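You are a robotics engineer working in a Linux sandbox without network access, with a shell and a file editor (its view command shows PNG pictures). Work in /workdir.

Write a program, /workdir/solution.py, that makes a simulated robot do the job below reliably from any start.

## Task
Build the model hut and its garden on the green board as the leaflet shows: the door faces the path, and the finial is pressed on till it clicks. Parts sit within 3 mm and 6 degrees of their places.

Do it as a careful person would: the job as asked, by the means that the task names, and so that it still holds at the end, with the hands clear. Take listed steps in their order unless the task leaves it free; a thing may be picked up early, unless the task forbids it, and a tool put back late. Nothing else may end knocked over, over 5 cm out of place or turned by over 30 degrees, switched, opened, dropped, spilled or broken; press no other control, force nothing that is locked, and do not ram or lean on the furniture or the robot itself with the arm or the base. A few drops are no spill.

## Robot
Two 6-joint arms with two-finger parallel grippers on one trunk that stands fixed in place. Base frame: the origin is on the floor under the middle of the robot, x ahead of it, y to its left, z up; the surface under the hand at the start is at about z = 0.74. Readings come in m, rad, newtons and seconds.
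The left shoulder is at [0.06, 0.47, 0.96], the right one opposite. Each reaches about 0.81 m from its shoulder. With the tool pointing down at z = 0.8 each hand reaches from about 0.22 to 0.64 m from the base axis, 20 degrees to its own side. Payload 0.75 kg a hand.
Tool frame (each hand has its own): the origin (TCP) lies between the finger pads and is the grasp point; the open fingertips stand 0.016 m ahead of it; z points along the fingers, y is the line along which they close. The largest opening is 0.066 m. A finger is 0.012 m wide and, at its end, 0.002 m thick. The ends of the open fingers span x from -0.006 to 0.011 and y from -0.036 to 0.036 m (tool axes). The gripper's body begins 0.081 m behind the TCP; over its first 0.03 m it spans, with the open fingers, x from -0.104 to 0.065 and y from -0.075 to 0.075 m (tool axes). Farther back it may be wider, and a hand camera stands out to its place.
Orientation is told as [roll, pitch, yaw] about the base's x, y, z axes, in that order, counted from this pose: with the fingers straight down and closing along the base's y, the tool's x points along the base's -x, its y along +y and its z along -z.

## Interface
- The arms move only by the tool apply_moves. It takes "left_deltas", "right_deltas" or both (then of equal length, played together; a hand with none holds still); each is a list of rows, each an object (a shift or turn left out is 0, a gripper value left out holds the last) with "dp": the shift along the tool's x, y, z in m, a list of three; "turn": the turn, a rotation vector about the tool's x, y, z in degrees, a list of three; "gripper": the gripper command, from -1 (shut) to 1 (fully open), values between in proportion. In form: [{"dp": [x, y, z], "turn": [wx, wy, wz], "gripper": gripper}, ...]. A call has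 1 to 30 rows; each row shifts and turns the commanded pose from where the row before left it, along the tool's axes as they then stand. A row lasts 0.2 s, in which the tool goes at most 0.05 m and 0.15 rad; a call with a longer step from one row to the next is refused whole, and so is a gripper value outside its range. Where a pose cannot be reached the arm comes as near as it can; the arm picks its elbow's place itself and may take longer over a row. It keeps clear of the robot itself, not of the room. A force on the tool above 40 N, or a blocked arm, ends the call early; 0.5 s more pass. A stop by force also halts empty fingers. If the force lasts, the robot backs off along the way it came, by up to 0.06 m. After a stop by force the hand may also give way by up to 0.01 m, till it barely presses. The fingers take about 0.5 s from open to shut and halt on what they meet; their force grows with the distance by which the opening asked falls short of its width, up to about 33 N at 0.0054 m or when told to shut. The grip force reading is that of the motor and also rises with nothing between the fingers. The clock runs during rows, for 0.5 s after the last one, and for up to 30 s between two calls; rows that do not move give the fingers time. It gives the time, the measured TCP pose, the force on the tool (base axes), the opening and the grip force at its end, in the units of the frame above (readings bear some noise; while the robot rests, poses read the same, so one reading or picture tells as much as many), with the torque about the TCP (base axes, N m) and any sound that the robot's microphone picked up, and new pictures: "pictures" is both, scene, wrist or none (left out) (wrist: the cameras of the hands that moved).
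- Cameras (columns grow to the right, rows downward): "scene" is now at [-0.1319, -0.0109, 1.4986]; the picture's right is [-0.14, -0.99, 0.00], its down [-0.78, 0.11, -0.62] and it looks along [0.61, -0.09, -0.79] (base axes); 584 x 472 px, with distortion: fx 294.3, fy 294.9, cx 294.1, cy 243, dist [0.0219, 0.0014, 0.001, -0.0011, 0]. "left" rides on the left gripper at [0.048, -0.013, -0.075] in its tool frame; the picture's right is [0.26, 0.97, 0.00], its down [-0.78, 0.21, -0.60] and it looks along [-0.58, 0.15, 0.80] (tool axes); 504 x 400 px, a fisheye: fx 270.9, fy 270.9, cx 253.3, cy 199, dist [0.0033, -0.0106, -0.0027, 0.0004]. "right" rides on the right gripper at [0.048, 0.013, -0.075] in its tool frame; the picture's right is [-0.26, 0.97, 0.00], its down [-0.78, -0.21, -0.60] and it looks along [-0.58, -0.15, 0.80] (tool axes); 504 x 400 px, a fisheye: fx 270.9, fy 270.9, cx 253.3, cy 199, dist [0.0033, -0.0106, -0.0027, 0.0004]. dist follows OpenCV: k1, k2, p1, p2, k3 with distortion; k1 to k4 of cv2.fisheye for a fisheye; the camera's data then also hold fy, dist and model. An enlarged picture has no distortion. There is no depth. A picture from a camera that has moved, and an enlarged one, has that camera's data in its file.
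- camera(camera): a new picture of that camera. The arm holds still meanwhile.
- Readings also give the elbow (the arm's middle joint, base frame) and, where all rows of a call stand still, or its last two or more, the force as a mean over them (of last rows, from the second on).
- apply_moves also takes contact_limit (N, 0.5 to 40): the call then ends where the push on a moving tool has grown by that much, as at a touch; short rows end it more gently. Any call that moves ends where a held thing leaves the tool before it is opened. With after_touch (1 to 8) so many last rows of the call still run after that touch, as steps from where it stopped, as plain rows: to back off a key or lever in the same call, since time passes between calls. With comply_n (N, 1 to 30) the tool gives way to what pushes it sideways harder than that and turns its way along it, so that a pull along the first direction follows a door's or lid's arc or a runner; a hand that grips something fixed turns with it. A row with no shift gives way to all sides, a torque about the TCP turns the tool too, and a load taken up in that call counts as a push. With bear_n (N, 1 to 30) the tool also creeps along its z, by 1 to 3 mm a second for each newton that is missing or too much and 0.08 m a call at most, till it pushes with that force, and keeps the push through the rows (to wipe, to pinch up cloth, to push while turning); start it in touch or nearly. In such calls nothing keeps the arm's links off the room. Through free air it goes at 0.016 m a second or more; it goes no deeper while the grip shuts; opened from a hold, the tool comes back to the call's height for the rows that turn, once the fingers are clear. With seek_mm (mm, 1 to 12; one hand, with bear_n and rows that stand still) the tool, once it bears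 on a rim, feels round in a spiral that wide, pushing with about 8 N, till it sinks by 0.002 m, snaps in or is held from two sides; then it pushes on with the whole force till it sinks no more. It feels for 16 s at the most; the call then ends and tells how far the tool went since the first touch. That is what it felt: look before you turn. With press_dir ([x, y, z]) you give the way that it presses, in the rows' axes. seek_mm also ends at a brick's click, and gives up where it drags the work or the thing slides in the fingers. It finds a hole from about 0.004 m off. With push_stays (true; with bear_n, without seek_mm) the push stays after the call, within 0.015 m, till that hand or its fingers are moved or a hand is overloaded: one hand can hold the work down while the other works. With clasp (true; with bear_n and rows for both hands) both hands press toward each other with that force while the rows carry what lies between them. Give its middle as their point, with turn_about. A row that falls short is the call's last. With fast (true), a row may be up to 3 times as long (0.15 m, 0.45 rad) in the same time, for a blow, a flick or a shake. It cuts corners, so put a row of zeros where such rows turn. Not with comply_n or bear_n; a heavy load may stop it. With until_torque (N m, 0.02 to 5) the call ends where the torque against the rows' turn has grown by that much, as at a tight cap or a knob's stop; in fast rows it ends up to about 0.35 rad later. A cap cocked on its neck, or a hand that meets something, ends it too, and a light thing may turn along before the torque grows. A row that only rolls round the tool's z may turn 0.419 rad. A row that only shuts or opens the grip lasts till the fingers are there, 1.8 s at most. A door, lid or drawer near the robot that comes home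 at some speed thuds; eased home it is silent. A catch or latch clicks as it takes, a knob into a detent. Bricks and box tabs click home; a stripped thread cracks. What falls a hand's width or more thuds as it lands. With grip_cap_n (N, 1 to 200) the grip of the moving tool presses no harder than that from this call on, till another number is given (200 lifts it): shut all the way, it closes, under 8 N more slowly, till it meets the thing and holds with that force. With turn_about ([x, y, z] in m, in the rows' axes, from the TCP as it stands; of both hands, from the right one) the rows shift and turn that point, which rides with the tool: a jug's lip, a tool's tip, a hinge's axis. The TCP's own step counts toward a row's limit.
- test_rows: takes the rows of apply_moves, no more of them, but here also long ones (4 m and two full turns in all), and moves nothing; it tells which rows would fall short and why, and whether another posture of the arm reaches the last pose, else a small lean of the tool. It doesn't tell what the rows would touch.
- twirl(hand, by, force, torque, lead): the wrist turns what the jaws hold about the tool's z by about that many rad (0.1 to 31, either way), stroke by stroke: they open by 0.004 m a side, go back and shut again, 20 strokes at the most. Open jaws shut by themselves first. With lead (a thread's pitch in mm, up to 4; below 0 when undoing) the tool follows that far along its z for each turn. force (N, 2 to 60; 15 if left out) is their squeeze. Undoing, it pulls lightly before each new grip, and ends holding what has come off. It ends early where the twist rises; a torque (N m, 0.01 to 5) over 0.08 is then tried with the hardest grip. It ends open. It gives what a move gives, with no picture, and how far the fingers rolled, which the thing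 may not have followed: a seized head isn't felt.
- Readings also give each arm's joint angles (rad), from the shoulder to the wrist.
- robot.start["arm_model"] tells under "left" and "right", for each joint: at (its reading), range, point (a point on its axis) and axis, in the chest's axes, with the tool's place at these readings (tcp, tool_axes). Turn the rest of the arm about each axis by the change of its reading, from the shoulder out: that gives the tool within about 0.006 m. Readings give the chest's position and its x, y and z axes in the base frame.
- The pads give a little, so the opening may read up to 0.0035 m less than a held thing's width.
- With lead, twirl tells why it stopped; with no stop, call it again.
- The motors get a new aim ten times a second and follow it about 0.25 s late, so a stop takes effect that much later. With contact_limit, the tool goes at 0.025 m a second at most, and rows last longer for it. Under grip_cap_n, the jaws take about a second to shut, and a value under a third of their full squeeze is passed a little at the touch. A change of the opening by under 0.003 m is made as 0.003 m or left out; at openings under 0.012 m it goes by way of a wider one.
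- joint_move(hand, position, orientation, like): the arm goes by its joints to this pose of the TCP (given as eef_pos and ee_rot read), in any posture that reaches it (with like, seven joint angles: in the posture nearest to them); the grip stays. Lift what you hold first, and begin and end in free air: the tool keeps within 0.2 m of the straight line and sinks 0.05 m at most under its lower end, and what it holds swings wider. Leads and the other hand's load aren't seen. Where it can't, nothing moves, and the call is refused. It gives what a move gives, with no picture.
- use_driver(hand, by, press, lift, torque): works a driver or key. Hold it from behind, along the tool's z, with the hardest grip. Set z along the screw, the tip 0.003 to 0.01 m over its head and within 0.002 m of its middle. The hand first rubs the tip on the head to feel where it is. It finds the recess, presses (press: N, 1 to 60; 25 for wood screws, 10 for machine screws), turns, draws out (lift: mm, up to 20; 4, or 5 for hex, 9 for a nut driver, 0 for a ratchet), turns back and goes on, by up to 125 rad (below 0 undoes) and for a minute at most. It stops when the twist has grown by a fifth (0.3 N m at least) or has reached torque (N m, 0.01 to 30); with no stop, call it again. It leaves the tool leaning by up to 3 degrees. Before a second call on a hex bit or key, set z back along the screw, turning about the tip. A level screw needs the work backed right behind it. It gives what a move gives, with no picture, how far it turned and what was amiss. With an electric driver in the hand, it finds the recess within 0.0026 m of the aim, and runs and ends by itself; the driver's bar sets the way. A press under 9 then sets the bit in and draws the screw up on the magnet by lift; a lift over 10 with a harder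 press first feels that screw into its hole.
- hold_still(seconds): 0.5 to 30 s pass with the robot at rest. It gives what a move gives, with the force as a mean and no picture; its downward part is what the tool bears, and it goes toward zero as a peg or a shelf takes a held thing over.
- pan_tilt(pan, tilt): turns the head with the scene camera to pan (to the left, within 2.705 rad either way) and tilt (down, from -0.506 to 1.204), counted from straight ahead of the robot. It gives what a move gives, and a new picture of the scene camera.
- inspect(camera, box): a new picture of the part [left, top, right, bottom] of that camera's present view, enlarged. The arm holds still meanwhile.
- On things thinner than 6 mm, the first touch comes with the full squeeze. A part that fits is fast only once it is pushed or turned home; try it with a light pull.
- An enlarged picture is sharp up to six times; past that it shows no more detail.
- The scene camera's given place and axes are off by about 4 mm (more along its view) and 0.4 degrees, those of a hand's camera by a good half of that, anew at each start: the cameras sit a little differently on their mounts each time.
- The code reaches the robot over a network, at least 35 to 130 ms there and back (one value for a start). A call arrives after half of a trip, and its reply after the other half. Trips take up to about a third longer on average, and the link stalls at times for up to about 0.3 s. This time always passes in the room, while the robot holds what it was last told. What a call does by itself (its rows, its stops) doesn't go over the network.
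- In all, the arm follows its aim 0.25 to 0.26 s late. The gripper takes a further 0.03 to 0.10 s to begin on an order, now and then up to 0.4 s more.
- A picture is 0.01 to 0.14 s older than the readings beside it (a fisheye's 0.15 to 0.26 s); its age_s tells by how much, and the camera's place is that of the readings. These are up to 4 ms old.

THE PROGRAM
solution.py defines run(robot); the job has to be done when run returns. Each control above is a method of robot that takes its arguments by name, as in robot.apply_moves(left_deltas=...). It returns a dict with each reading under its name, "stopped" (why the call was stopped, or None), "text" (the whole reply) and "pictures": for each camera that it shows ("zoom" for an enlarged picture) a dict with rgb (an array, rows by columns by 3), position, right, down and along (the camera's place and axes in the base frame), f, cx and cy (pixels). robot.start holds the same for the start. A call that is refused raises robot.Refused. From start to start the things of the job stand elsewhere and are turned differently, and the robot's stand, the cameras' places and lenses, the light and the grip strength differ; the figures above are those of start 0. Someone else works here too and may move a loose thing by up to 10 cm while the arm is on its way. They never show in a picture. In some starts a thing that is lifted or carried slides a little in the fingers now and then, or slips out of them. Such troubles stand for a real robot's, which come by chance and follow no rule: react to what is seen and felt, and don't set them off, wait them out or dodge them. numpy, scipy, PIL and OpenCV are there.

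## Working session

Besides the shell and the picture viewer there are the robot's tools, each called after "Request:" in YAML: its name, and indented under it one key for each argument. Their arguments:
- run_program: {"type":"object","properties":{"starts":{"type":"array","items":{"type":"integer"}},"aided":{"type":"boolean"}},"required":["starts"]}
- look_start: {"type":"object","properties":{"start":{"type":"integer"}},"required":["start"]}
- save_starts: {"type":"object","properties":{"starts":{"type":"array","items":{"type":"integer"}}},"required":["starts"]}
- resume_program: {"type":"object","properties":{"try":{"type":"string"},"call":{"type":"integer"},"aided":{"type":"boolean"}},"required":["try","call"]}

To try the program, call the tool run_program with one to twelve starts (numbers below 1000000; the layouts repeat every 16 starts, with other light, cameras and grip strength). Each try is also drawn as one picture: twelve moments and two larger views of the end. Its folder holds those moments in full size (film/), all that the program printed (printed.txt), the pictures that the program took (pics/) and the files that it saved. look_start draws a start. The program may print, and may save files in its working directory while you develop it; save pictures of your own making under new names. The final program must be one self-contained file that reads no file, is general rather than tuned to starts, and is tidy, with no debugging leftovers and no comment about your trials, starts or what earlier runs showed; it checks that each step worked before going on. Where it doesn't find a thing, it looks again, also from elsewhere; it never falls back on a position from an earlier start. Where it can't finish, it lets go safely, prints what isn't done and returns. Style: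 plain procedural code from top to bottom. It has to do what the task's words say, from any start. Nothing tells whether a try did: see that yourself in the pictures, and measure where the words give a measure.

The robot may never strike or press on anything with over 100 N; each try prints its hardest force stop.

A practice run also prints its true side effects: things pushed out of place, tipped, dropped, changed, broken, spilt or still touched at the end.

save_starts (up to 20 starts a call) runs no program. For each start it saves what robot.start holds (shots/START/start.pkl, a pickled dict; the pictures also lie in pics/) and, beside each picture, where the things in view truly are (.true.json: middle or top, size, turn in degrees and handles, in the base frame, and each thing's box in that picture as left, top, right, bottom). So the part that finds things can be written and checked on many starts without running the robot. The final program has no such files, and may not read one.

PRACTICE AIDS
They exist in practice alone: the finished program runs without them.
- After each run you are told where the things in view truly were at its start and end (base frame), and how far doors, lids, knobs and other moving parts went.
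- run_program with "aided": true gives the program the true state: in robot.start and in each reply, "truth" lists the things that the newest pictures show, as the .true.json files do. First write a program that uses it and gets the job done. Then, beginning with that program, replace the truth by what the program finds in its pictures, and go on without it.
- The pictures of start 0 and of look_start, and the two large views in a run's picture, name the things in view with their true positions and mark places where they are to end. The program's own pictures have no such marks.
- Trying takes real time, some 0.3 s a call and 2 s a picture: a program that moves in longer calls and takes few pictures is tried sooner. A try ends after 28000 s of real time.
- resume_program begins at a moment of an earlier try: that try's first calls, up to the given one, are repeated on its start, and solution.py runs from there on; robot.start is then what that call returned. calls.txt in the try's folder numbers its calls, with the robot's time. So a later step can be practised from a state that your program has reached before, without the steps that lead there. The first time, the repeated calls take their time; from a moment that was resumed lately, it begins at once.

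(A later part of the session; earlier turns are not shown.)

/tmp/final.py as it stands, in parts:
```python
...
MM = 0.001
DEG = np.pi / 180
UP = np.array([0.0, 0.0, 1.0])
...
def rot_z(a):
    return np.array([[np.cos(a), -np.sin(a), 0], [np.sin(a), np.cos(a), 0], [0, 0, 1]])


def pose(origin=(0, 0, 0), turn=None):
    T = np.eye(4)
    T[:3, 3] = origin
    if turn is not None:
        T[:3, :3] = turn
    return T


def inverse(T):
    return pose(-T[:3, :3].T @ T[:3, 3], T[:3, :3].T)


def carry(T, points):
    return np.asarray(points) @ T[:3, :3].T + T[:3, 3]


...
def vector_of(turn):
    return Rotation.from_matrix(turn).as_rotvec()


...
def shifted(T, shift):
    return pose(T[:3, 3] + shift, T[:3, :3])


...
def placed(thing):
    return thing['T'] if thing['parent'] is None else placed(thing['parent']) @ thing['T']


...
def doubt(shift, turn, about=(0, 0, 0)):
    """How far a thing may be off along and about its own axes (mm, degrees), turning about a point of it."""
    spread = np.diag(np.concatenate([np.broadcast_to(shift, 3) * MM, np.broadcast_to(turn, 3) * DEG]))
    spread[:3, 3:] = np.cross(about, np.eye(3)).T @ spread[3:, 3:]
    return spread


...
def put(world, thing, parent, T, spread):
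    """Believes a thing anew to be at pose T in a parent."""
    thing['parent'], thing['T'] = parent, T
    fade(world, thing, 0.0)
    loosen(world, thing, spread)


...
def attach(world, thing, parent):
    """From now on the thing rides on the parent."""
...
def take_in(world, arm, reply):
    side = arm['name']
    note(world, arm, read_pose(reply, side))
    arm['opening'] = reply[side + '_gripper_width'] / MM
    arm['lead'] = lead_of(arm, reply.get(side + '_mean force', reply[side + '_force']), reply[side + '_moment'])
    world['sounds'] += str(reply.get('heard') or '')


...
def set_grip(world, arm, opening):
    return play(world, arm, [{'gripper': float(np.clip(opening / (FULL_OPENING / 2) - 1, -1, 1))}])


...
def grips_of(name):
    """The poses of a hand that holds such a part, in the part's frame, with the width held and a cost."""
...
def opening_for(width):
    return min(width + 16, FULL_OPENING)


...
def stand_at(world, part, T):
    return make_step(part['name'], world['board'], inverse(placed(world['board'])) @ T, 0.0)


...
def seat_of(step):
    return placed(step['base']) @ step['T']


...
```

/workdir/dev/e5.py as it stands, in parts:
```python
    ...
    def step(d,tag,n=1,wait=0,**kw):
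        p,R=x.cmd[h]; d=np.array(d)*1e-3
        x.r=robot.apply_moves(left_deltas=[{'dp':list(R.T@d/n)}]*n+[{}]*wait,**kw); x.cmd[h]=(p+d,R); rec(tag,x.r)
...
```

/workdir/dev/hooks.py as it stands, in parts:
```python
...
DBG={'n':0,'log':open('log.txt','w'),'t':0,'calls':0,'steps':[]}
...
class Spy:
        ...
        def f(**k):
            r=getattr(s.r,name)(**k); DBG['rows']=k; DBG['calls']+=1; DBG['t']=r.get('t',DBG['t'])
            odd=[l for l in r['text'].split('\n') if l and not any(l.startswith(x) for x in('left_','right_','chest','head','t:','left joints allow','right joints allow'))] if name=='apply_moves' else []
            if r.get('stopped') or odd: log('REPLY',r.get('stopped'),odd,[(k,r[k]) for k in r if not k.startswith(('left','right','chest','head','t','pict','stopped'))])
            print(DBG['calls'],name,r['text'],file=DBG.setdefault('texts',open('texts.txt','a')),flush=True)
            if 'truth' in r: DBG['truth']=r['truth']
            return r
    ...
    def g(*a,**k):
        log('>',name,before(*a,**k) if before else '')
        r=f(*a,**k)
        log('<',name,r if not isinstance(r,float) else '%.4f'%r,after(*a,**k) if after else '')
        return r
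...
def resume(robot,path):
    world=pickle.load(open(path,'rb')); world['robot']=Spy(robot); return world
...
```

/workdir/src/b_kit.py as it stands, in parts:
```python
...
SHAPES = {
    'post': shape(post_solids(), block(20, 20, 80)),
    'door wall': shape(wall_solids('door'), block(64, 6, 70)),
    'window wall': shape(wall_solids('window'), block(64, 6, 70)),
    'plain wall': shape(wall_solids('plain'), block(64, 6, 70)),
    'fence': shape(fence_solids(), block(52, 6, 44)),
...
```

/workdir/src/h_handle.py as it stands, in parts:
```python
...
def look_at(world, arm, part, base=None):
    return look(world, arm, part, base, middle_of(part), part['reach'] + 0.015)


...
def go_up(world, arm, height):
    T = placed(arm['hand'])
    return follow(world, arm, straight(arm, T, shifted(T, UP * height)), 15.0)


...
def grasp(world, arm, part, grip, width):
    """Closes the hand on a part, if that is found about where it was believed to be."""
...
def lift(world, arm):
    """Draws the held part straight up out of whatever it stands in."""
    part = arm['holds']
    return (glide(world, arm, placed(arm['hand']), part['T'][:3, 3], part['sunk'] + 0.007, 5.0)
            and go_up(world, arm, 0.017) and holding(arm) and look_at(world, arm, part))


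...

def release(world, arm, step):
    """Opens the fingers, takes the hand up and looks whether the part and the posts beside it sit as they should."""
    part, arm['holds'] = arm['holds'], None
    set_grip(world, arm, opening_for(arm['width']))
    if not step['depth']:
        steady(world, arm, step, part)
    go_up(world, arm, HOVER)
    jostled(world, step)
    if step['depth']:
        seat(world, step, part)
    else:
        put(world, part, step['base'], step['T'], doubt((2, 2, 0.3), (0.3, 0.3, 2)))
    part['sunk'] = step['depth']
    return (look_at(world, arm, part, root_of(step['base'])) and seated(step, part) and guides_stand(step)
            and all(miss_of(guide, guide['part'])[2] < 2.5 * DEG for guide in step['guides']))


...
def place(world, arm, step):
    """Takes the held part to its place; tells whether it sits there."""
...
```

```bash
cd /workdir; cat src/i_recover.py src/j_board.py src/z_run.py; cat dev/hooks.py; cat dev/e_rel.py
```

```text
# ---------------------------------------------------------------- when something isn't where it should be

def confirm(world, camera, thing):
    """Tells whether a camera sees a thing about where it is believed to be."""
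    set_found(world, thing, False)
    start = remember(world)
    shaken(world, thing, 2.5, 1.5)
    view = take(world, camera, middle_of(thing), thing['reach'] + 0.02)
    set_found(world, thing, fit(world, [view], known(world) + family(world, thing), [thing], 0.6))
    if not thing['found']:
        recall(world, start)
    return thing['found']


def seek(world, thing):
    """Finds a thing again: first around where it was, with the scene camera and with a hand's, then all over."""
    centre, stances = middle_of(thing) * (1, 1, 0) + UP * (TABLE_Z + 0.02), turns_of(thing)
    arm = min(world['arms'], key=lambda arm: length(centre - arm['shoulder']))
    for roll in (None, 0, 120, -120):
        if roll is None or peer(world, arm, centre, roll, 0, 0.17):
            camera = world['head'] if roll is None else arm['camera']
            if confirm(world, camera, thing) or find(world, camera, thing, stances, centre, 0.12):
                return True
    park(world, arm)
    spots = [np.array([x, y, centre[2]]) for x in (0.25, 0.45, 0.65) for y in np.arange(-0.6, 0.61, 0.2)]
    spots.sort(key=lambda spot: length(spot - centre))
    return any(find(world, world['head'], thing, stances, spot, 0.15) for spot in spots)


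def rests_on(upper, lower):
    way = (upper['home'] - lower['home'])[:3, 3]
    return length(way[:2]) < 60 * MM and way[2] > 12 * MM


def look_over(world, step):
    """Looks at a built-in part from close by, at its broad side if a hand gets there; tells whether it is seen."""
    part = step['part']
    arms = sorted(world['arms'], key=lambda arm: length(middle_of(part) - arm['shoulder']))
    for arm, side in product(arms, (90, -90, 0)):
        away = np.arctan2(*(middle_of(part) - arm['shoulder'])[1::-1])
        if peer(world, arm, middle_of(part), wrapped(away - heading(home_of(step)) - side * DEG) / DEG, 0, 0.17):
            seat(world, step, part)
            if look_at(world, arm, part, world['board']):
                return True
    return False


def review(world):
    """Checks the board and all that is built on it, from close by where in doubt and at the end.
    A part that is not in its seat any more counts as still to do."""
    for arm in world['arms']:
        park(world, arm)
    board, built = world['board'], [step for step in world['steps'] if step['part'] is not None]
    for step in built:
        seat(world, step, step['part'])
    if not seek(world, board):
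        return
    halves = [take(world, world['head'], carry(placed(board), (x, 0, 0.07)), 0.12) for x in (-0.05, 0.07)]
    fit(world, halves, known(world))
    exposed = [step for k, step in enumerate(built) if not any(rests_on(later, step) for later in built[k + 1:])]
    doubtful = [step for step in exposed
                if len(built) == len(world['steps']) or not seated(step, step['part']) or step['part']['share'] < 0.45]
    for step in doubtful:
        seen = look_over(world, step)
        if seen and step['name'] == 'finial':
            centre_roofs(world, step)
        elif not (seen and seated(step, step['part'])):
            part, step['part'] = step['part'], None
            for arm in world['arms']:
                park(world, arm)
            seek(world, part)


def withdraw(world, arm):
    """Takes a hand away after a failure. A part that has slipped out of it is taken to lie below."""
    part = arm['holds']
    if part is not None and not holding(arm):
        T = pose(placed(part)[:3, 3] * (1, 1, 0) + UP * TABLE_Z, rot_z(heading(placed(part))))
        put(world, part, None, shifted(T, UP * floor_at(world, T[None, :3, 3])[0]), RESTING)
        part['found'], part['sunk'], arm['holds'] = False, 0.0, None
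    if arm['holds'] is None:
        set_grip(world, arm, opening_for(arm['width']))
    heights = placed(arm['hand'])[2, 3] + np.array([0.01, 0.02, 0.04, 0.07])
    follow(world, arm, [raised(arm, arm['q'], height) for height in heights], 15.0)
    park(world, arm)


def lay_down(world, arm):
    """Lowers the held part, whichever way up it is, onto the clearest spot within easy reach, and lets go."""
    options = []
    for x, y in np.mgrid[0.3:0.5:0.03, -0.45:0.46:0.03].reshape(2, -1).T:
        T = pose((x, y, 0), pointing(np.arctan2(*((x, y) - arm['shoulder'][:2])[::-1]), 10 * DEG, 0))
        lowest = min(carry(T @ at, piece['skin'])[:, 2].min() for piece, at in carried(arm))
        T[2, 3] = TABLE_Z + floor_at(world, T[None, :3, 3])[0] + 0.02 - lowest
        if leeway(arm, T) > 0.05 and x > min(tray_fronts(world)) + 0.06:
            options.append((clearance(carried(arm), [T], obstacles(world, arm)), T))
    T = max(options, key=lambda option: option[0])[1]
    travel(world, arm, T)
    glide(world, arm, T, np.zeros(3), -0.02, 3.0)
    set_grip(world, arm, opening_for(arm['width']))
    withdraw(world, arm)


def set_aside(world, arm):
    """Stands the held part where it was packed or on a free spot, so that the hand is empty."""
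    part = arm['holds']
    stands = [part['packed']] + [stand_at(world, part, T) for T in islice(free_spots(world, part), 0, 400, 10)]
    for step in islice((step for step in stands if spin_for(world, arm, step) is not None), 3):
        if place(world, arm, step):
            return
        withdraw(world, arm)
        if arm['holds'] is None:
            return
    lay_down(world, arm)


# ---------------------------------------------------------------- getting ready

def calibrate(world, arm):
    """Looks at the board and at the arm's own tray from several sides, which tells how its readings are off.
    If the board has been moved meanwhile, the pictures don't agree, and it begins again."""
    board = world['board']
    own = [middle_of(part) for part in world['parts'] if middle_of(part)[1] * arm['shoulder'][1] > 0]
    for _ in range(3):
        start, lawn = remember(world), middle_of(board)
        tray = np.mean(own or [lawn], 0)
        sights = [(lawn, 0, 0, 0.14), (lawn, 80, 25, 0.14), (lawn, 155, -15, 0.12), (tray, 110, 0, 0.12),
                  (tray, 10, 30, 0.12), (tray, -80, -30, 0.12), (lawn, -150, 20, 0.12), (lawn, -70, -25, 0.12)]
        for target, roll, swing, height in sights:
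            if peer(world, arm, target, roll, swing, height):
                fit(world, [take(world, arm['camera'])], known(world), [board] if target is lawn else [], 0.45)
        park(world, arm)
        if confirm(world, world['head'], board):
            return
        recall(world, start)
        if not seek(world, board):
            return


def imagined(name, form, T):
    return {**body(name, form, T), 'found': True}


def hardship(world, T, index, bound):
    """What it would cost to set in the part of a step if the board lay at T; infinite from the bound on."""
    built = [imagined(step['name'], SHAPES[step['name']], T @ step['home']) for step in world['steps'][:index + 1]]
    scene = {**world, 'things': [world['leaflet'], imagined('board', world['board'], T)] + world['trays'] + built}
    cost, arm, _, _ = plan(scene, built[-1], built[-1]['T'], built[-1]['T'], world['steps'][index]['depth'], bound)
    return np.inf if arm is None else cost


def free_to_slide(world, goal):
    board = world['board']
    way = step_of(inverse(placed(board)) @ goal)
    others = [(thing, inverse(placed(thing))) for thing in without(known(world), *family(world, board))]
    gaps = [min(gap_between(board, other, back @ placed(board) @ step_pose(way * share), 0.012)
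                for other, back in others) for share in np.linspace(0, 1, 5)]
    return min(gaps) > gaps[0] - 0.001 and gaps[-1] > 0.008


def easier_pose(world):
    """If a seat is hard to reach, a pose of the board nearby that makes it easier."""
    now = placed(world['board'])
    costs = {k: hardship(world, now, k, HARDEST) for k, step in enumerate(world['steps']) if step['part'] is None}
    best = min(max(costs.values()), HARDEST) - (4.0 if world['drawn'] else 1.0), None
    front = max(tray_fronts(world))
    turned_so_far = wrapped(heading(now) - heading(world['berth'])) / DEG
    moves = product((0.0, 0.035, 0.065, 0.095, 0.13), (-0.05, -0.02, 0.0, 0.02, 0.05), range(-24, 25, 12))
    options = [(0.8 * (np.hypot(back, side) > 0.045) + 6 * np.hypot(back, side) + 0.01 * abs(turn),
                pose(now[:3, 3] + (-back, side, 0), rot_z(turn * DEG) @ now[:3, :3]))
               for back, side, turn in moves
               if now[0, 3] - back >= min(front + 0.1, now[0, 3]) and abs(turned_so_far + turn) < 26]
    for effort, T in sorted(options, key=lambda option: option[0]):
        worst = 0.0 if effort + EASY < best[0] and free_to_slide(world, T) else np.inf
        for k in sorted(costs, key=costs.get, reverse=True):
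            if worst < np.inf:
                cost = hardship(world, T, k, best[0] - effort)
                worst, costs[k] = max(worst, cost), max(costs[k], cost)
        best = best if worst == np.inf else (effort + worst, T)
    return best[1]


def web_grips():
    """Poses of a hand with its fingertips in two post holes, in the board's frame, each with a cost."""
    for towards, flip, tilt in product(np.arange(4) * np.pi / 2, (0, np.pi), np.radians(np.arange(-24, 25, 8))):
        turn = pointing(towards + flip, tilt, 0)
        tip = np.array([*HUT, 12.5 + 5 * abs(np.sin(tilt))]) + 38 * rot_z(towards)[:, 0] + 3 * turn[:, 2] * (1, 1, 0)
        yield pose((tip - turn[:, 2] * FINGERTIP) * MM, turn), (tilt / 0.4) ** 2


def edge_grips(way):
    """Poses of a hand with its fingertips against the edge that is behind when the board goes this way."""
    half = np.array([0.13, 0.1, 0.0])
    inward = np.sign(way) * np.eye(3)[np.argmax(np.abs(way[:2]) / half[:2])]
    edge = np.clip(-way * (half @ np.abs(inward)) / (way @ inward), -half + 0.04, half - 0.04)
    edge = np.where(inward == 0, edge * (1, 1, 0), -inward * (half + 0.005)) + UP * 0.009
    for flip, tilt in product((0, np.pi), np.radians(np.arange(8, 49, 8))):
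        turn = pointing(np.arctan2(inward[1], inward[0]), tilt, flip)
        yield pose(edge - turn[:, 2] * FINGERTIP * MM, turn), (tilt / 0.7) ** 2


def plan_slide(world, grips, goal):
    """The arm and the grip that suit best for sliding the board to a pose, if any do."""
    board = world['board']
    fixed = [(thing, inverse(placed(thing))) for thing in without(known(world), board)]
    best = HARDEST, None, None
    for (grip, cost), arm in product(grips, world['arms']):
        cost += reach_cost(arm, placed(board) @ grip, HOVER) + reach_cost(arm, goal @ grip, HOVER)
        if cost < best[0]:
            cost += room_cost(world, arm, board, placed(board), placed(board) @ grip, FULL_OPENING, fixed)
            best = (cost, arm, grip) if cost < best[0] else best
    return best[1:] if free_to_slide(world, goal) else (None, None)


def slide(world, arm, grip, goal):
    """Moves the hand, and the board with it. The aim is then set on by what the hand lags, unless that is too much."""
    for share in (1.0, 0.6, 0.6):
        T = placed(arm['hand'])
        path = [q + arm['lead'] for q in straight(arm, T, T @ step_pose(share * step_of(inverse(T) @ goal @ grip)))]
        moved = play(world, arm, rows_through(arm, path, 6.0))
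        if not moved or length(error_of(arm, goal @ grip, np.zeros(3))[:3]) > 0.035:
            break
    follow(world, arm, [arm['q']], 6.0)
    T = placed(arm['hand']) @ inverse(grip)
    put(world, world['board'], None, pose((*T[:2, 3], TABLE_Z), rot_z(heading(T))), doubt((3, 3, 0.2), (0.05, 0.05, 2)))
    arm['holds'] = None


def draw_near(world):
    """Slides the board to where the hands reach all its seats, unless they do already."""
    board = world['board']
    for _ in range(3):
        world['berth'] = world['berth'] if world['drawn'] else placed(board)
        goal = easier_pose(world)
        arm, grip = (None, None) if goal is None else plan_slide(world, web_grips(), goal)
        if arm is None:
            return
        if grasp(world, arm, board, grip, 55.2):
            slide(world, arm, inverse(board['T']), goal)
            world['drawn'] = True
        withdraw(world, arm)
        if not seek(world, board):
            return


def push_back(world):
    """Pushes the board back to near where it was drawn from."""
    board = world['board']
    for _ in range(3):
        way = (world['berth'] - placed(board))[:3, 3]
        if not (world['drawn'] and board['found'] and length(way) > 0.044):
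            return
        goal = shifted(placed(board), way - 0.015 * unit(way))
        arm, grip = plan_slide(world, edge_grips(way @ placed(board)[:3, :3]), goal)
        if arm is None:
            return
        behind, arm['width'] = shifted(placed(board) @ grip, -0.012 * unit(way)), FULL_OPENING
        set_grip(world, arm, FULL_OPENING)
        if (travel(world, arm, shifted(behind, UP * HOVER))
                and follow(world, arm, straight(arm, placed(arm['hand']), behind), 8.0)):
            slide(world, arm, grip, goal)
            T = placed(arm['hand'])
            follow(world, arm, straight(arm, T, shifted(T, -0.015 * unit(way))), 8.0)
        withdraw(world, arm)
        seek(world, board)


# ---------------------------------------------------------------- the job

def next_step(world):
    return next((step for step in world['steps'] if step['part'] is None), None)


def next_part(world, name):
    """A part of this kind that isn't built in yet; one that is already out of its tray comes first."""
    used = [step['part'] for step in world['steps']]
    parts = [part for part in without(world['parts'], *used) if part['name'] == name]
    parts.sort(key=lambda part: (not part['found'], any(part['parent'] is tray for tray in world['trays'])))
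    for part in parts:
        if part['found'] or seek(world, part):
            return part
    return None


def bring(world, step):
    """Moves a part of the step's kind to its seat or, if no hand can do that well, to a spot where it is taken anew."""
    part = next_part(world, step['name'])
    if part is None:
        return False
    target = step
    bound = HARDEST * (1 + 2 * step['failures'])
    cost, arm, grip, width = plan(world, part, placed(part), seat_of(step), step['depth'], bound)
    if cost > EASY:
        spot, first = plan_via(world, part, seat_of(step), step['depth'], cost - 0.5)
        if spot is not None:
            target, (cost, arm, grip, width) = stand_at(world, part, spot), first
    if arm is None:
        return False
    done = grasp(world, arm, part, grip, width) and lift(world, arm) and place(world, arm, target)
    for again in (True, False):
        if not done:
            withdraw(world, arm)
            review(world)
            done = again and holding(arm) and next_step(world) is step and place(world, arm, target)
        if done or arm['holds'] is None:
            break
    if done:
        target['part'] = part
        return True
    if arm['holds'] is not None:
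        set_aside(world, arm)
        park(world, arm)
    seek(world, part)
    return False


def build(world):
    """Does the leaflet's steps in their order, as far as they can be done."""
    board, judged = world['board'], np.eye(4)
    while board['found']:
        if next_step(world) is None:
            push_back(world)
            review(world)
        step = next_step(world)
        if step is None or step['failures'] >= 6:
            return
        if length(carry(judged, board['skin']) - carry(placed(board), board['skin'])).max() > 0.025:
            draw_near(world)
            judged = placed(board)
            continue
        step['failures'] += 0.5 if bring(world, step) else 1
        if step['name'] == 'finial' and step['part'] is not None:
            for _ in range(4):
                if 'snap' not in world['sounds']:
                    press(world, step)
                    centre_roofs(world, step)


def run(robot):
    world = make_world(robot)
    world['steps'] = make_steps(world)
    for arm in world['arms']:
        park(world, arm)
    if survey(world):
        for arm in world['arms'][::-1]:
            calibrate(world, arm)
        build(world)
    for arm in world['arms']:
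        park(world, arm)
    missing = [step['name'] for step in world['steps'] if step['part'] is None or not seated(step, step['part'])]
    if 'snap' not in world['sounds']:
        missing.append('click of the finial')
    print('Not done: ' + ', '.join(missing) if missing else 'The hut and its garden are built.')


# ======== dev hooks
import pickle, time, traceback, os
np.set_printoptions(linewidth=200,suppress=True,precision=2)
def fmt(v,p=1): return '['+' '.join(('%.'+str(p)+'f')%x for x in np.ravel(v))+']'
def sd(T):
    s=step_of(T); return fmt(s[:3]*1e3)+fmt(s[3:]/DEG)
DBG={'n':0,'log':open('log.txt','w'),'t':0,'calls':0,'steps':[]}
def log(*a): print('%d c%d t%.0f'%(DBG['n'],DBG['calls'],DBG['t']),*a,file=DBG['log'],flush=True)
def overlay(view,groups,sc=1.0,label=''):
    im=np.clip(view['rgb'][:,:,::-1],0,255).astype(np.uint8).copy()
    cs,_=cv2.findContours(view['hidden'].copy(),cv2.RETR_LIST,cv2.CHAIN_APPROX_SIMPLE)
    cv2.drawContours(im,cs,-1,(255,128,0),1)
    for e in groups:
        if e['view'] is not view or not len(e['owner']): continue
        sp=pixels(view,edge_places(e)); like=e.get('like',np.ones(len(sp)))*(np.abs(e.get('miss',0))<0.9*e['grain'])
        for p,l,c in zip(sp,like,e['coloured']):
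            cv2.circle(im,tuple((p*16).astype(int)),13,((255,0,0) if c else (255,255,0)) if l>0.2 else ((0,0,255) if c else (255,0,255)),-1,cv2.LINE_AA,4)
    cv2.putText(im,label,(3,16),0,0.55,(0,0,255),2)
    return im
_all_edges=all_edges
def all_edges(*a):
    DBG['groups']=_all_edges(*a); return DBG['groups']
_fit=fit
def fit(world,views,things,needed=(),least=0.5,**k):
    t=time.process_time(); before=[placed(x) for x in needed]
    r=world.pop('robot'); keep=pickle.dumps((world,[{**v,'rgb':v['rgb'].astype(np.uint8),'log':None,'blurred':{}} for v in views],things,needed,least)); world['robot']=r
    ok=_fit(world,views,things,needed,least,**k)
    if (not ok or any(x['share']<0.6 for x in needed)) and DBG.setdefault('kept',0)<6: DBG['kept']+=1; open('k%03d.pkl'%(DBG['n']+1),'wb').write(keep)
    pass; DBG['n']+=1; t=time.process_time()-t
    for i,v in enumerate(views): cv2.imwrite('f%03d_%d.jpg'%(DBG['n'],i),overlay(v,DBG['groups'],1,'%d %s'%(DBG['n'],ok)),[1,88])
    log('fit',[v['camera']['parent']['name'][0] for v in views],ok,'%.1fs'%t,' '.join('%s %.2f/%d %s'%(x['name'],x['share'],x['count'],sd(inverse(b)@placed(x))) for x,b in zip(needed,before)),'|',*['%s=%.2f/%d'%(x['name'][:8],x['share'],x['count']) for x in known(world) if x['count']>=15 and x['share']<0.35])
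    return ok
class Spy:
    def __init__(s,robot): s.r=robot; s.start=robot.start; s.Refused=robot.Refused
    def __getattr__(s,name):
        def f(**k):
            r=getattr(s.r,name)(**k); DBG['rows']=k; DBG['calls']+=1; DBG['t']=r.get('t',DBG['t'])
            odd=[l for l in r['text'].split('\n') if l and not any(l.startswith(x) for x in('left_','right_','chest','head','t:','left joints allow','right joints allow'))] if name=='apply_moves' else []
            if r.get('stopped') or odd: log('REPLY',r.get('stopped'),odd,[(k,r[k]) for k in r if not k.startswith(('left','right','chest','head','t','pict','stopped'))])
            print(DBG['calls'],name,r['text'],file=DBG.setdefault('texts',open('texts.txt','a')),flush=True)
            if 'truth' in r: DBG['truth']=r['truth']
            return r
        return f
_creep=creep
def creep(world,arm,shift,point,*a,**k):
    T=placed(arm['hand']); q=arm['q']; shift=np.array(shift); lead=arm['lead']
    r=_creep(world,arm,shift,point,*a,**k)
    moved=-error_of(arm,T,point)
    log('  cr',fmt(shift*1e3),a,k or '','left',fmt((shift-moved[:3])*1e3),'sl',fmt((arm['lead']-friction_of(arm,q)[0])/friction_of(arm,q)[1]),'w%.1f'%arm['opening'])
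    DBG['steps'].append((arm['name'],arm['holds'] and arm['holds']['name'],q,lead,arm['q'],arm['lead'],shift,moved,DBG['rows']))
    return r
def traced(name,before=None,after=None):
    f=globals()[name]
    def g(*a,**k):
        log('>',name,before(*a,**k) if before else '')
        r=f(*a,**k)
        log('<',name,r if not isinstance(r,float) else '%.4f'%r,after(*a,**k) if after else '')
        return r
    globals()[name]=g
er=lambda arm,goal,point=np.zeros(3): (lambda e:fmt(-e[:3]*1e3)+fmt(-e[3:]/DEG))(error_of(arm,goal,point))
traced('grasp',lambda w,arm,part,grip,width:'%s %s tilt %.0f'%(arm['name'],part['name'],np.arcsin(grip[2,0])/DEG),lambda w,arm,part,grip,width:'w%.1f %s'%(arm['opening'],sd(part['T']@grip)))
traced('lift')
traced('sink',lambda w,arm,goal,home,foot,d:er(arm,goal,foot),lambda w,arm,goal,home,foot,d:er(arm,goal,foot))
offs=lambda w,*a:' '.join('%.1f'%(miss_of(s,s['part'])[0]/MM) for s in w['steps'][8:12] if s['part'])
traced('press',offs,lambda w,s:offs(w)+' '+w['sounds'])
traced('centre_roofs',None,offs)
traced('review',None,lambda w:[s['name'] for s in w['steps'] if s['part'] is None][:2])
traced('seek',lambda w,t:t['name']+fmt(placed(t)[:3,3]*1e3,0),lambda w,t:t['name']+sd(placed(t)))
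traced('set_aside'); traced('has_slid'); traced('lay_down'); traced('look_over',lambda w,s:s['name'],lambda w,s:fmt(np.array(miss_of(s,s['part']))/(MM,MM,DEG)))
bp=lambda w,*a:sd(placed(w['board']))
traced('draw_near',bp,bp); traced('push_back',bp,bp); traced('slide',lambda w,arm,grip,goal:arm['name']+sd(goal),lambda w,arm,grip,goal:bp(w))
traced('withdraw')
traced('line_up',lambda w,arm,goal,ab:er(arm,goal),lambda w,arm,goal,ab:er(arm,goal))
def _pl(w,arm,step): DBG['part']=arm['holds']; return step['name']+('' if step['depth'] else ' via')
traced('place',_pl,lambda w,arm,step:fmt(np.array(miss_of(step,DBG['part']))/(MM,MM,DEG)))
def state(world):
    for arm in world['arms']:
        s=lambda x:np.sqrt(np.diag(world['cover'])[x['slot']])*1e3
        log(arm['name'],'dq',fmt(arm['offsets']*1e3,0),'+-',fmt(s(arm),0),'cam',sd(inverse(arm['camera']['given'])@arm['camera']['T']),'+-',fmt(s(arm['camera'])[:3]),'wob',sd(arm['hand']['T']))
    log('head',sd(inverse(world['head']['given'])@world['head']['T']),'board',sd(placed(world['board'])),'rack',sd(placed(world['trays'][0])),sd(placed(world['trays'][1])))
def dump(world,name='world.pkl'):
    r=world.pop('robot'); pickle.dump(world,open(name,'wb')); world['robot']=r
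def raw(world,cam,point=None,radius=None,tag=''):
    v=take(world,cam,point,radius); DBG['n']+=1
    cv2.imwrite('f%03d_0.jpg'%DBG['n'],cv2.putText(v['rgb'][:,:,::-1].astype(np.uint8).copy(),'%d %s'%(DBG['n'],tag),(3,16),0,0.55,(0,0,255),2),[1,92]); log('raw',tag)
    return v
def resume(robot,path):
    world=pickle.load(open(path,'rb')); world['robot']=Spy(robot); return world
_bring=bring
def bring(world,step):
    dump(world,'w%d.pkl'%DBG['calls']); log('DUMP',step['name']); DBG['world']=world
    t=time.process_time(); r=_bring(world,step)
    if not r: log('!FAIL')
    return r
_pb=push_back
def push_back(world):
    if world['drawn']: dump(world,'w%d.pkl'%DBG['calls']); log('DUMP push')
    _pb(world)
_run=run
def run(robot):
    try: _run(Spy(robot))
    except Exception: print(traceback.format_exc()[-700:])
    log('END',*['%s%s'%(x['name'][:2],fmt(np.array(miss_of(x,x['part']))/(MM,MM,DEG))) for x in DBG.get('world',{'steps':[]})['steps'] if x['part']]); pickle.dump(DBG['steps'],open('steps.pkl','wb'))
def steady(world, arm, step, part):
    out=[]
    for k,narrow in enumerate([arm['width'] + 3.0, 0.0] * 4):
        put(world, part, step['base'], step['T'], doubt((1.5, 1.5, 0.3), (3, 3, 1.5)))
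        ok=look_at(world, arm, part); l=vector_of((inverse(seat_of(step))@placed(part))[:3,:3])/DEG
        out.append('%s%.1f(%.2f,%+.1f)'%('' if ok else 'F',l[0],part['share'],(inverse(placed(arm['hand']))@placed(part))[1,3]/MM))
        if ok and lean(placed(part)) < 3 * DEG and k>=2: break
        set_grip(world, arm, narrow)
        set_grip(world, arm, opening_for(arm['width']))
    print(DBG['n'],*out)
def run(robot):
    world=resume(robot,'/workdir/runs/031_start2000/w364.pkl')
    arm=world['arms'][0]; take_in(world,arm,robot.start)
    part=[p for p in world['parts'] if p['name']=='window wall'][0]
    arm['width']=6
    steady(world,arm,stand_at(world,part,pose((0.262,-0.005,0.74),rot_z(np.pi))),part)
    go_up(world,arm,0.035)
    look_at(world,arm,part)
    grip=[g for g,w,c in grips_of('window wall') if abs(g[2,0])<0.01 and (placed(part)@g)[0,0]<0][0]
    for k in range(24):
        if not (grasp(world,arm,part,grip,6) and lift(world,arm)): print('grasp fail',k); break
        st=stand_at(world,part,shifted(pose((0.275,0.02*(k%3-1),0.74),rot_z(np.pi+0.3*(k%2))),-UP*0.0004*(k%4)))
        if not place(world,arm,st): print('fell',k); break
```

```bash
cd /workdir; cp -r src /tmp/src_ctx_f; python3 - <<'E'
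import re
p='src/h_handle.py'; s=open(p).read()
a=s.index('def steady('); b=s.index('def release(')
s=s[:a]+'''def steady(world, arm, step, part):
    """A thin part that is to stand free may tip against a finger. It is gripped and let go till it stays upright."""
    gripped = inverse(part['T'])[:3, 3]
    for _ in range(8):
        put(world, part, step['base'], step['T'], doubt((1.5, 1.5, 0.3), (3, 3, 1.5)))
        if look_at(world, arm, part) and abs(carry(inverse(placed(arm['hand'])) @ placed(part), gripped)[1]) < 4.5 * MM:
            return
        set_grip(world, arm, 0.0)
        set_grip(world, arm, opening_for(arm['width']))


'''+s[b:]
s=s.replace("""    if not step['depth']:
        steady(""","""    if not step['depth'] and arm['width'] < 10:
        steady(""")
open(p,'w').write(s)
E
cat > dev/e_rel.py <<'E'
def steady(world, arm, step, part):
    out=[]
    gripped = inverse(part['T'])[:3, 3]
    for k in range(8):
        put(world, part, step['base'], step['T'], doubt((1.5, 1.5, 0.3), (3, 3, 1.5)))
        ok=look_at(world, arm, part); l=vector_of((inverse(seat_of(step))@placed(part))[:3,:3])/DEG
        y=carry(inverse(placed(arm['hand'])) @ placed(part), gripped)[1]
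        out.append('%s%.1f(%.2f,%+.1f)'%('' if ok else 'F',l[0],part['share'],y/MM))
        if ok and abs(y) < 4.5*MM: break
        set_grip(world, arm, 0.0)
        set_grip(world, arm, opening_for(arm['width']))
    print(DBG['n'],*out)
def run(robot):
    world=resume(robot,'/workdir/runs/031_start2000/w364.pkl')
    arm=world['arms'][0]; take_in(world,arm,robot.start)
    part=[p for p in world['parts'] if p['name']=='window wall'][0]
    for p in world['parts']: p.update(SHAPES[p['name']])
    arm['width']=6
    st=stand_at(world,part,pose((0.262,-0.005,0.74),rot_z(np.pi)))
    put(world, part, st['base'], st['T'], doubt((1.5, 1.5, 0.3), (3, 3, 1.5))); look_at(world,arm,part)
    attach(world,part,arm['hand']); part['T']=shifted(part['T'],np.array([0,-carry(part['T'],(0,0,0.063))[1],0]))
    set_grip(world, arm, 0.0); set_grip(world, arm, 22.0)
    steady(world,arm,st,part)
    go_up(world,arm,0.035)
    put(world, part, st['base'], st['T'], doubt((2, 2, 0.3), (0.3, 0.3, 2)))
    look_at(world,arm,part)
    grip=[g for g,w,c in grips_of('window wall') if abs(g[2,0])<0.01 and (placed(part)@g)[0,0]<0][0]
    for k in range(30):
        if not (grasp(world,arm,part,grip,6) and lift(world,arm)): print('grasp fail',k); break
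        st=stand_at(world,part,shifted(pose((0.275,0.02*(k%3-1),0.74),rot_z(np.pi+0.3*(k%2))),-UP*0.0004*(k%4)))
        if not place(world,arm,st): print('fell',k); break
E
dev/mk.sh dev/e_rel.py
```

```text
(no output)
```

Request:
resume_program:
  try: "031_start2000"
  call: 401

```text
start 2000: the program ran to its end; ended at 2095 s after 1436 calls; force stops 0; side effects: none; picture: runs/037_start2000/film.png
truly, at the start (base frame, m): green garden board middle [0.44, -0.047, 0.75], turned -86.0 degrees; grooved corner post middle [0.52, 0.345, 0.784], turned -90.0 degrees; grooved corner post middle [0.52, 0.285, 0.784], turned -90.0 degrees; grooved corner post middle [0.52, 0.225, 0.784], turned -90.0 degrees; grooved corner post middle [0.52, 0.165, 0.784], turned -90.0 degrees; plain wall panel middle [0.455, 0.2, 0.779], turned -90.0 degrees; window wall panel middle [0.39, 0.31, 0.779], turned -90.0 degrees; window wall panel middle [0.455, 0.31, 0.779], turned -90.0 degrees; door wall panel middle [0.39, 0.2, 0.779], turned -90.0 degrees; large roof tier middle [0.476, -0.301, 0.765], turned -83.0 degrees; medium roof tier middle [0.312, -0.317, 0.761], turned -83.0 degrees; small roof tier middle [0.296, -0.456, 0.763], turned -83.0 degrees; tree trunk middle [0.538, -0.434, 0.791], turned -83.0 degrees; wide tree crown middle [0.406, -0.452, 0.756], turned -83.0 degrees; small tree crown middle [0.482, -0.441, 0.758], turned -83.0 degrees; rain barrel middle [0.27, 0.31, 0.765], turned -90.0 degrees
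truly, at the end (base frame, m): green garden board middle [0.44, -0.047, 0.75], turned -86.0 degrees; grooved corner post middle [0.427, 0.025, 0.79], turned -87.0 degrees; grooved corner post middle [0.503, 0.03, 0.79], turned 3.0 degrees; grooved corner post middle [0.432, -0.051, 0.79], turned -86.0 degrees; grooved corner post middle [0.508, -0.046, 0.79], turned -176.0 degrees; plain wall panel middle [0.454, 0.2, 0.779], turned -90.0 degrees; window wall panel middle [0.389, 0.31, 0.779], turned -90.0 degrees; window wall panel middle [0.27, 0.021, 0.775], turned -163.0 degrees; door wall panel middle [0.43, -0.012, 0.795], turned -86.0 degrees; large roof tier middle [0.476, -0.301, 0.765], turned -83.0 degrees; medium roof tier middle [0.312, -0.317, 0.761], turned -83.0 degrees; small roof tier middle [0.296, -0.456, 0.763], turned -83.0 degrees; tree trunk middle [0.538, -0.434, 0.791], turned -83.0 degrees; wide tree crown middle [0.406, -0.452, 0.756], turned -83.0 degrees; small tree crown middle [0.482, -0.441, 0.758], turned -83.0 degrees; rain barrel middle [0.269, 0.31, 0.765], turned -90.0 degrees
2 0.1(0.81,-2.0)
12 0.3(0.77,-0.2)
20 0.4(0.83,+0.1)
30 0.2(0.75,-0.9)
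41 7.0(0.85,+8.6) 0.3(0.81,+0.4)
49 0.1(0.78,+0.0)
57 0.2(0.84,-0.6)
69 -5.1(0.76,-8.2) 0.4(0.77,+0.3)
77 0.3(0.82,+0.5)
87 0.2(0.77,-0.4)
96 5.9(0.87,+8.6) 0.3(0.83,+1.1)
106 0.3(0.78,+0.6)
118 -7.0(0.77,-8.8) 7.6(0.77,+8.8) 0.4(0.79,-0.4)
130 0.3(0.77,+0.5)
141 6.2(0.84,+8.6) 5.2(0.86,+8.3) 0.2(0.85,+1.6)
153 0.3(0.79,-0.0)
163 0.3(0.83,+2.1)
171 0.1(0.81,+1.0)
179 0.1(0.83,+0.0)
187 0.2(0.75,+1.1)
202 -5.9(0.65,-8.9) 0.3(0.80,-0.7)
215 5.6(0.84,+8.4) 0.1(0.81,+1.3)
223 0.2(0.84,-0.3)
231 0.1(0.78,-0.7)
240 5.2(0.81,+8.3) 0.3(0.81,+0.2)
249 0.2(0.80,-0.4)
266 -5.7(0.65,-8.7) -7.6(0.78,-9.0) 6.8(0.84,+8.8) 0.3(0.83,+0.6)
276 0.3(0.78,-0.8)
284 0.3(0.82,-0.0)
293 5.4(0.82,+8.4) 0.1(0.80,+0.9)
301 0.2(0.79,-0.5)
```

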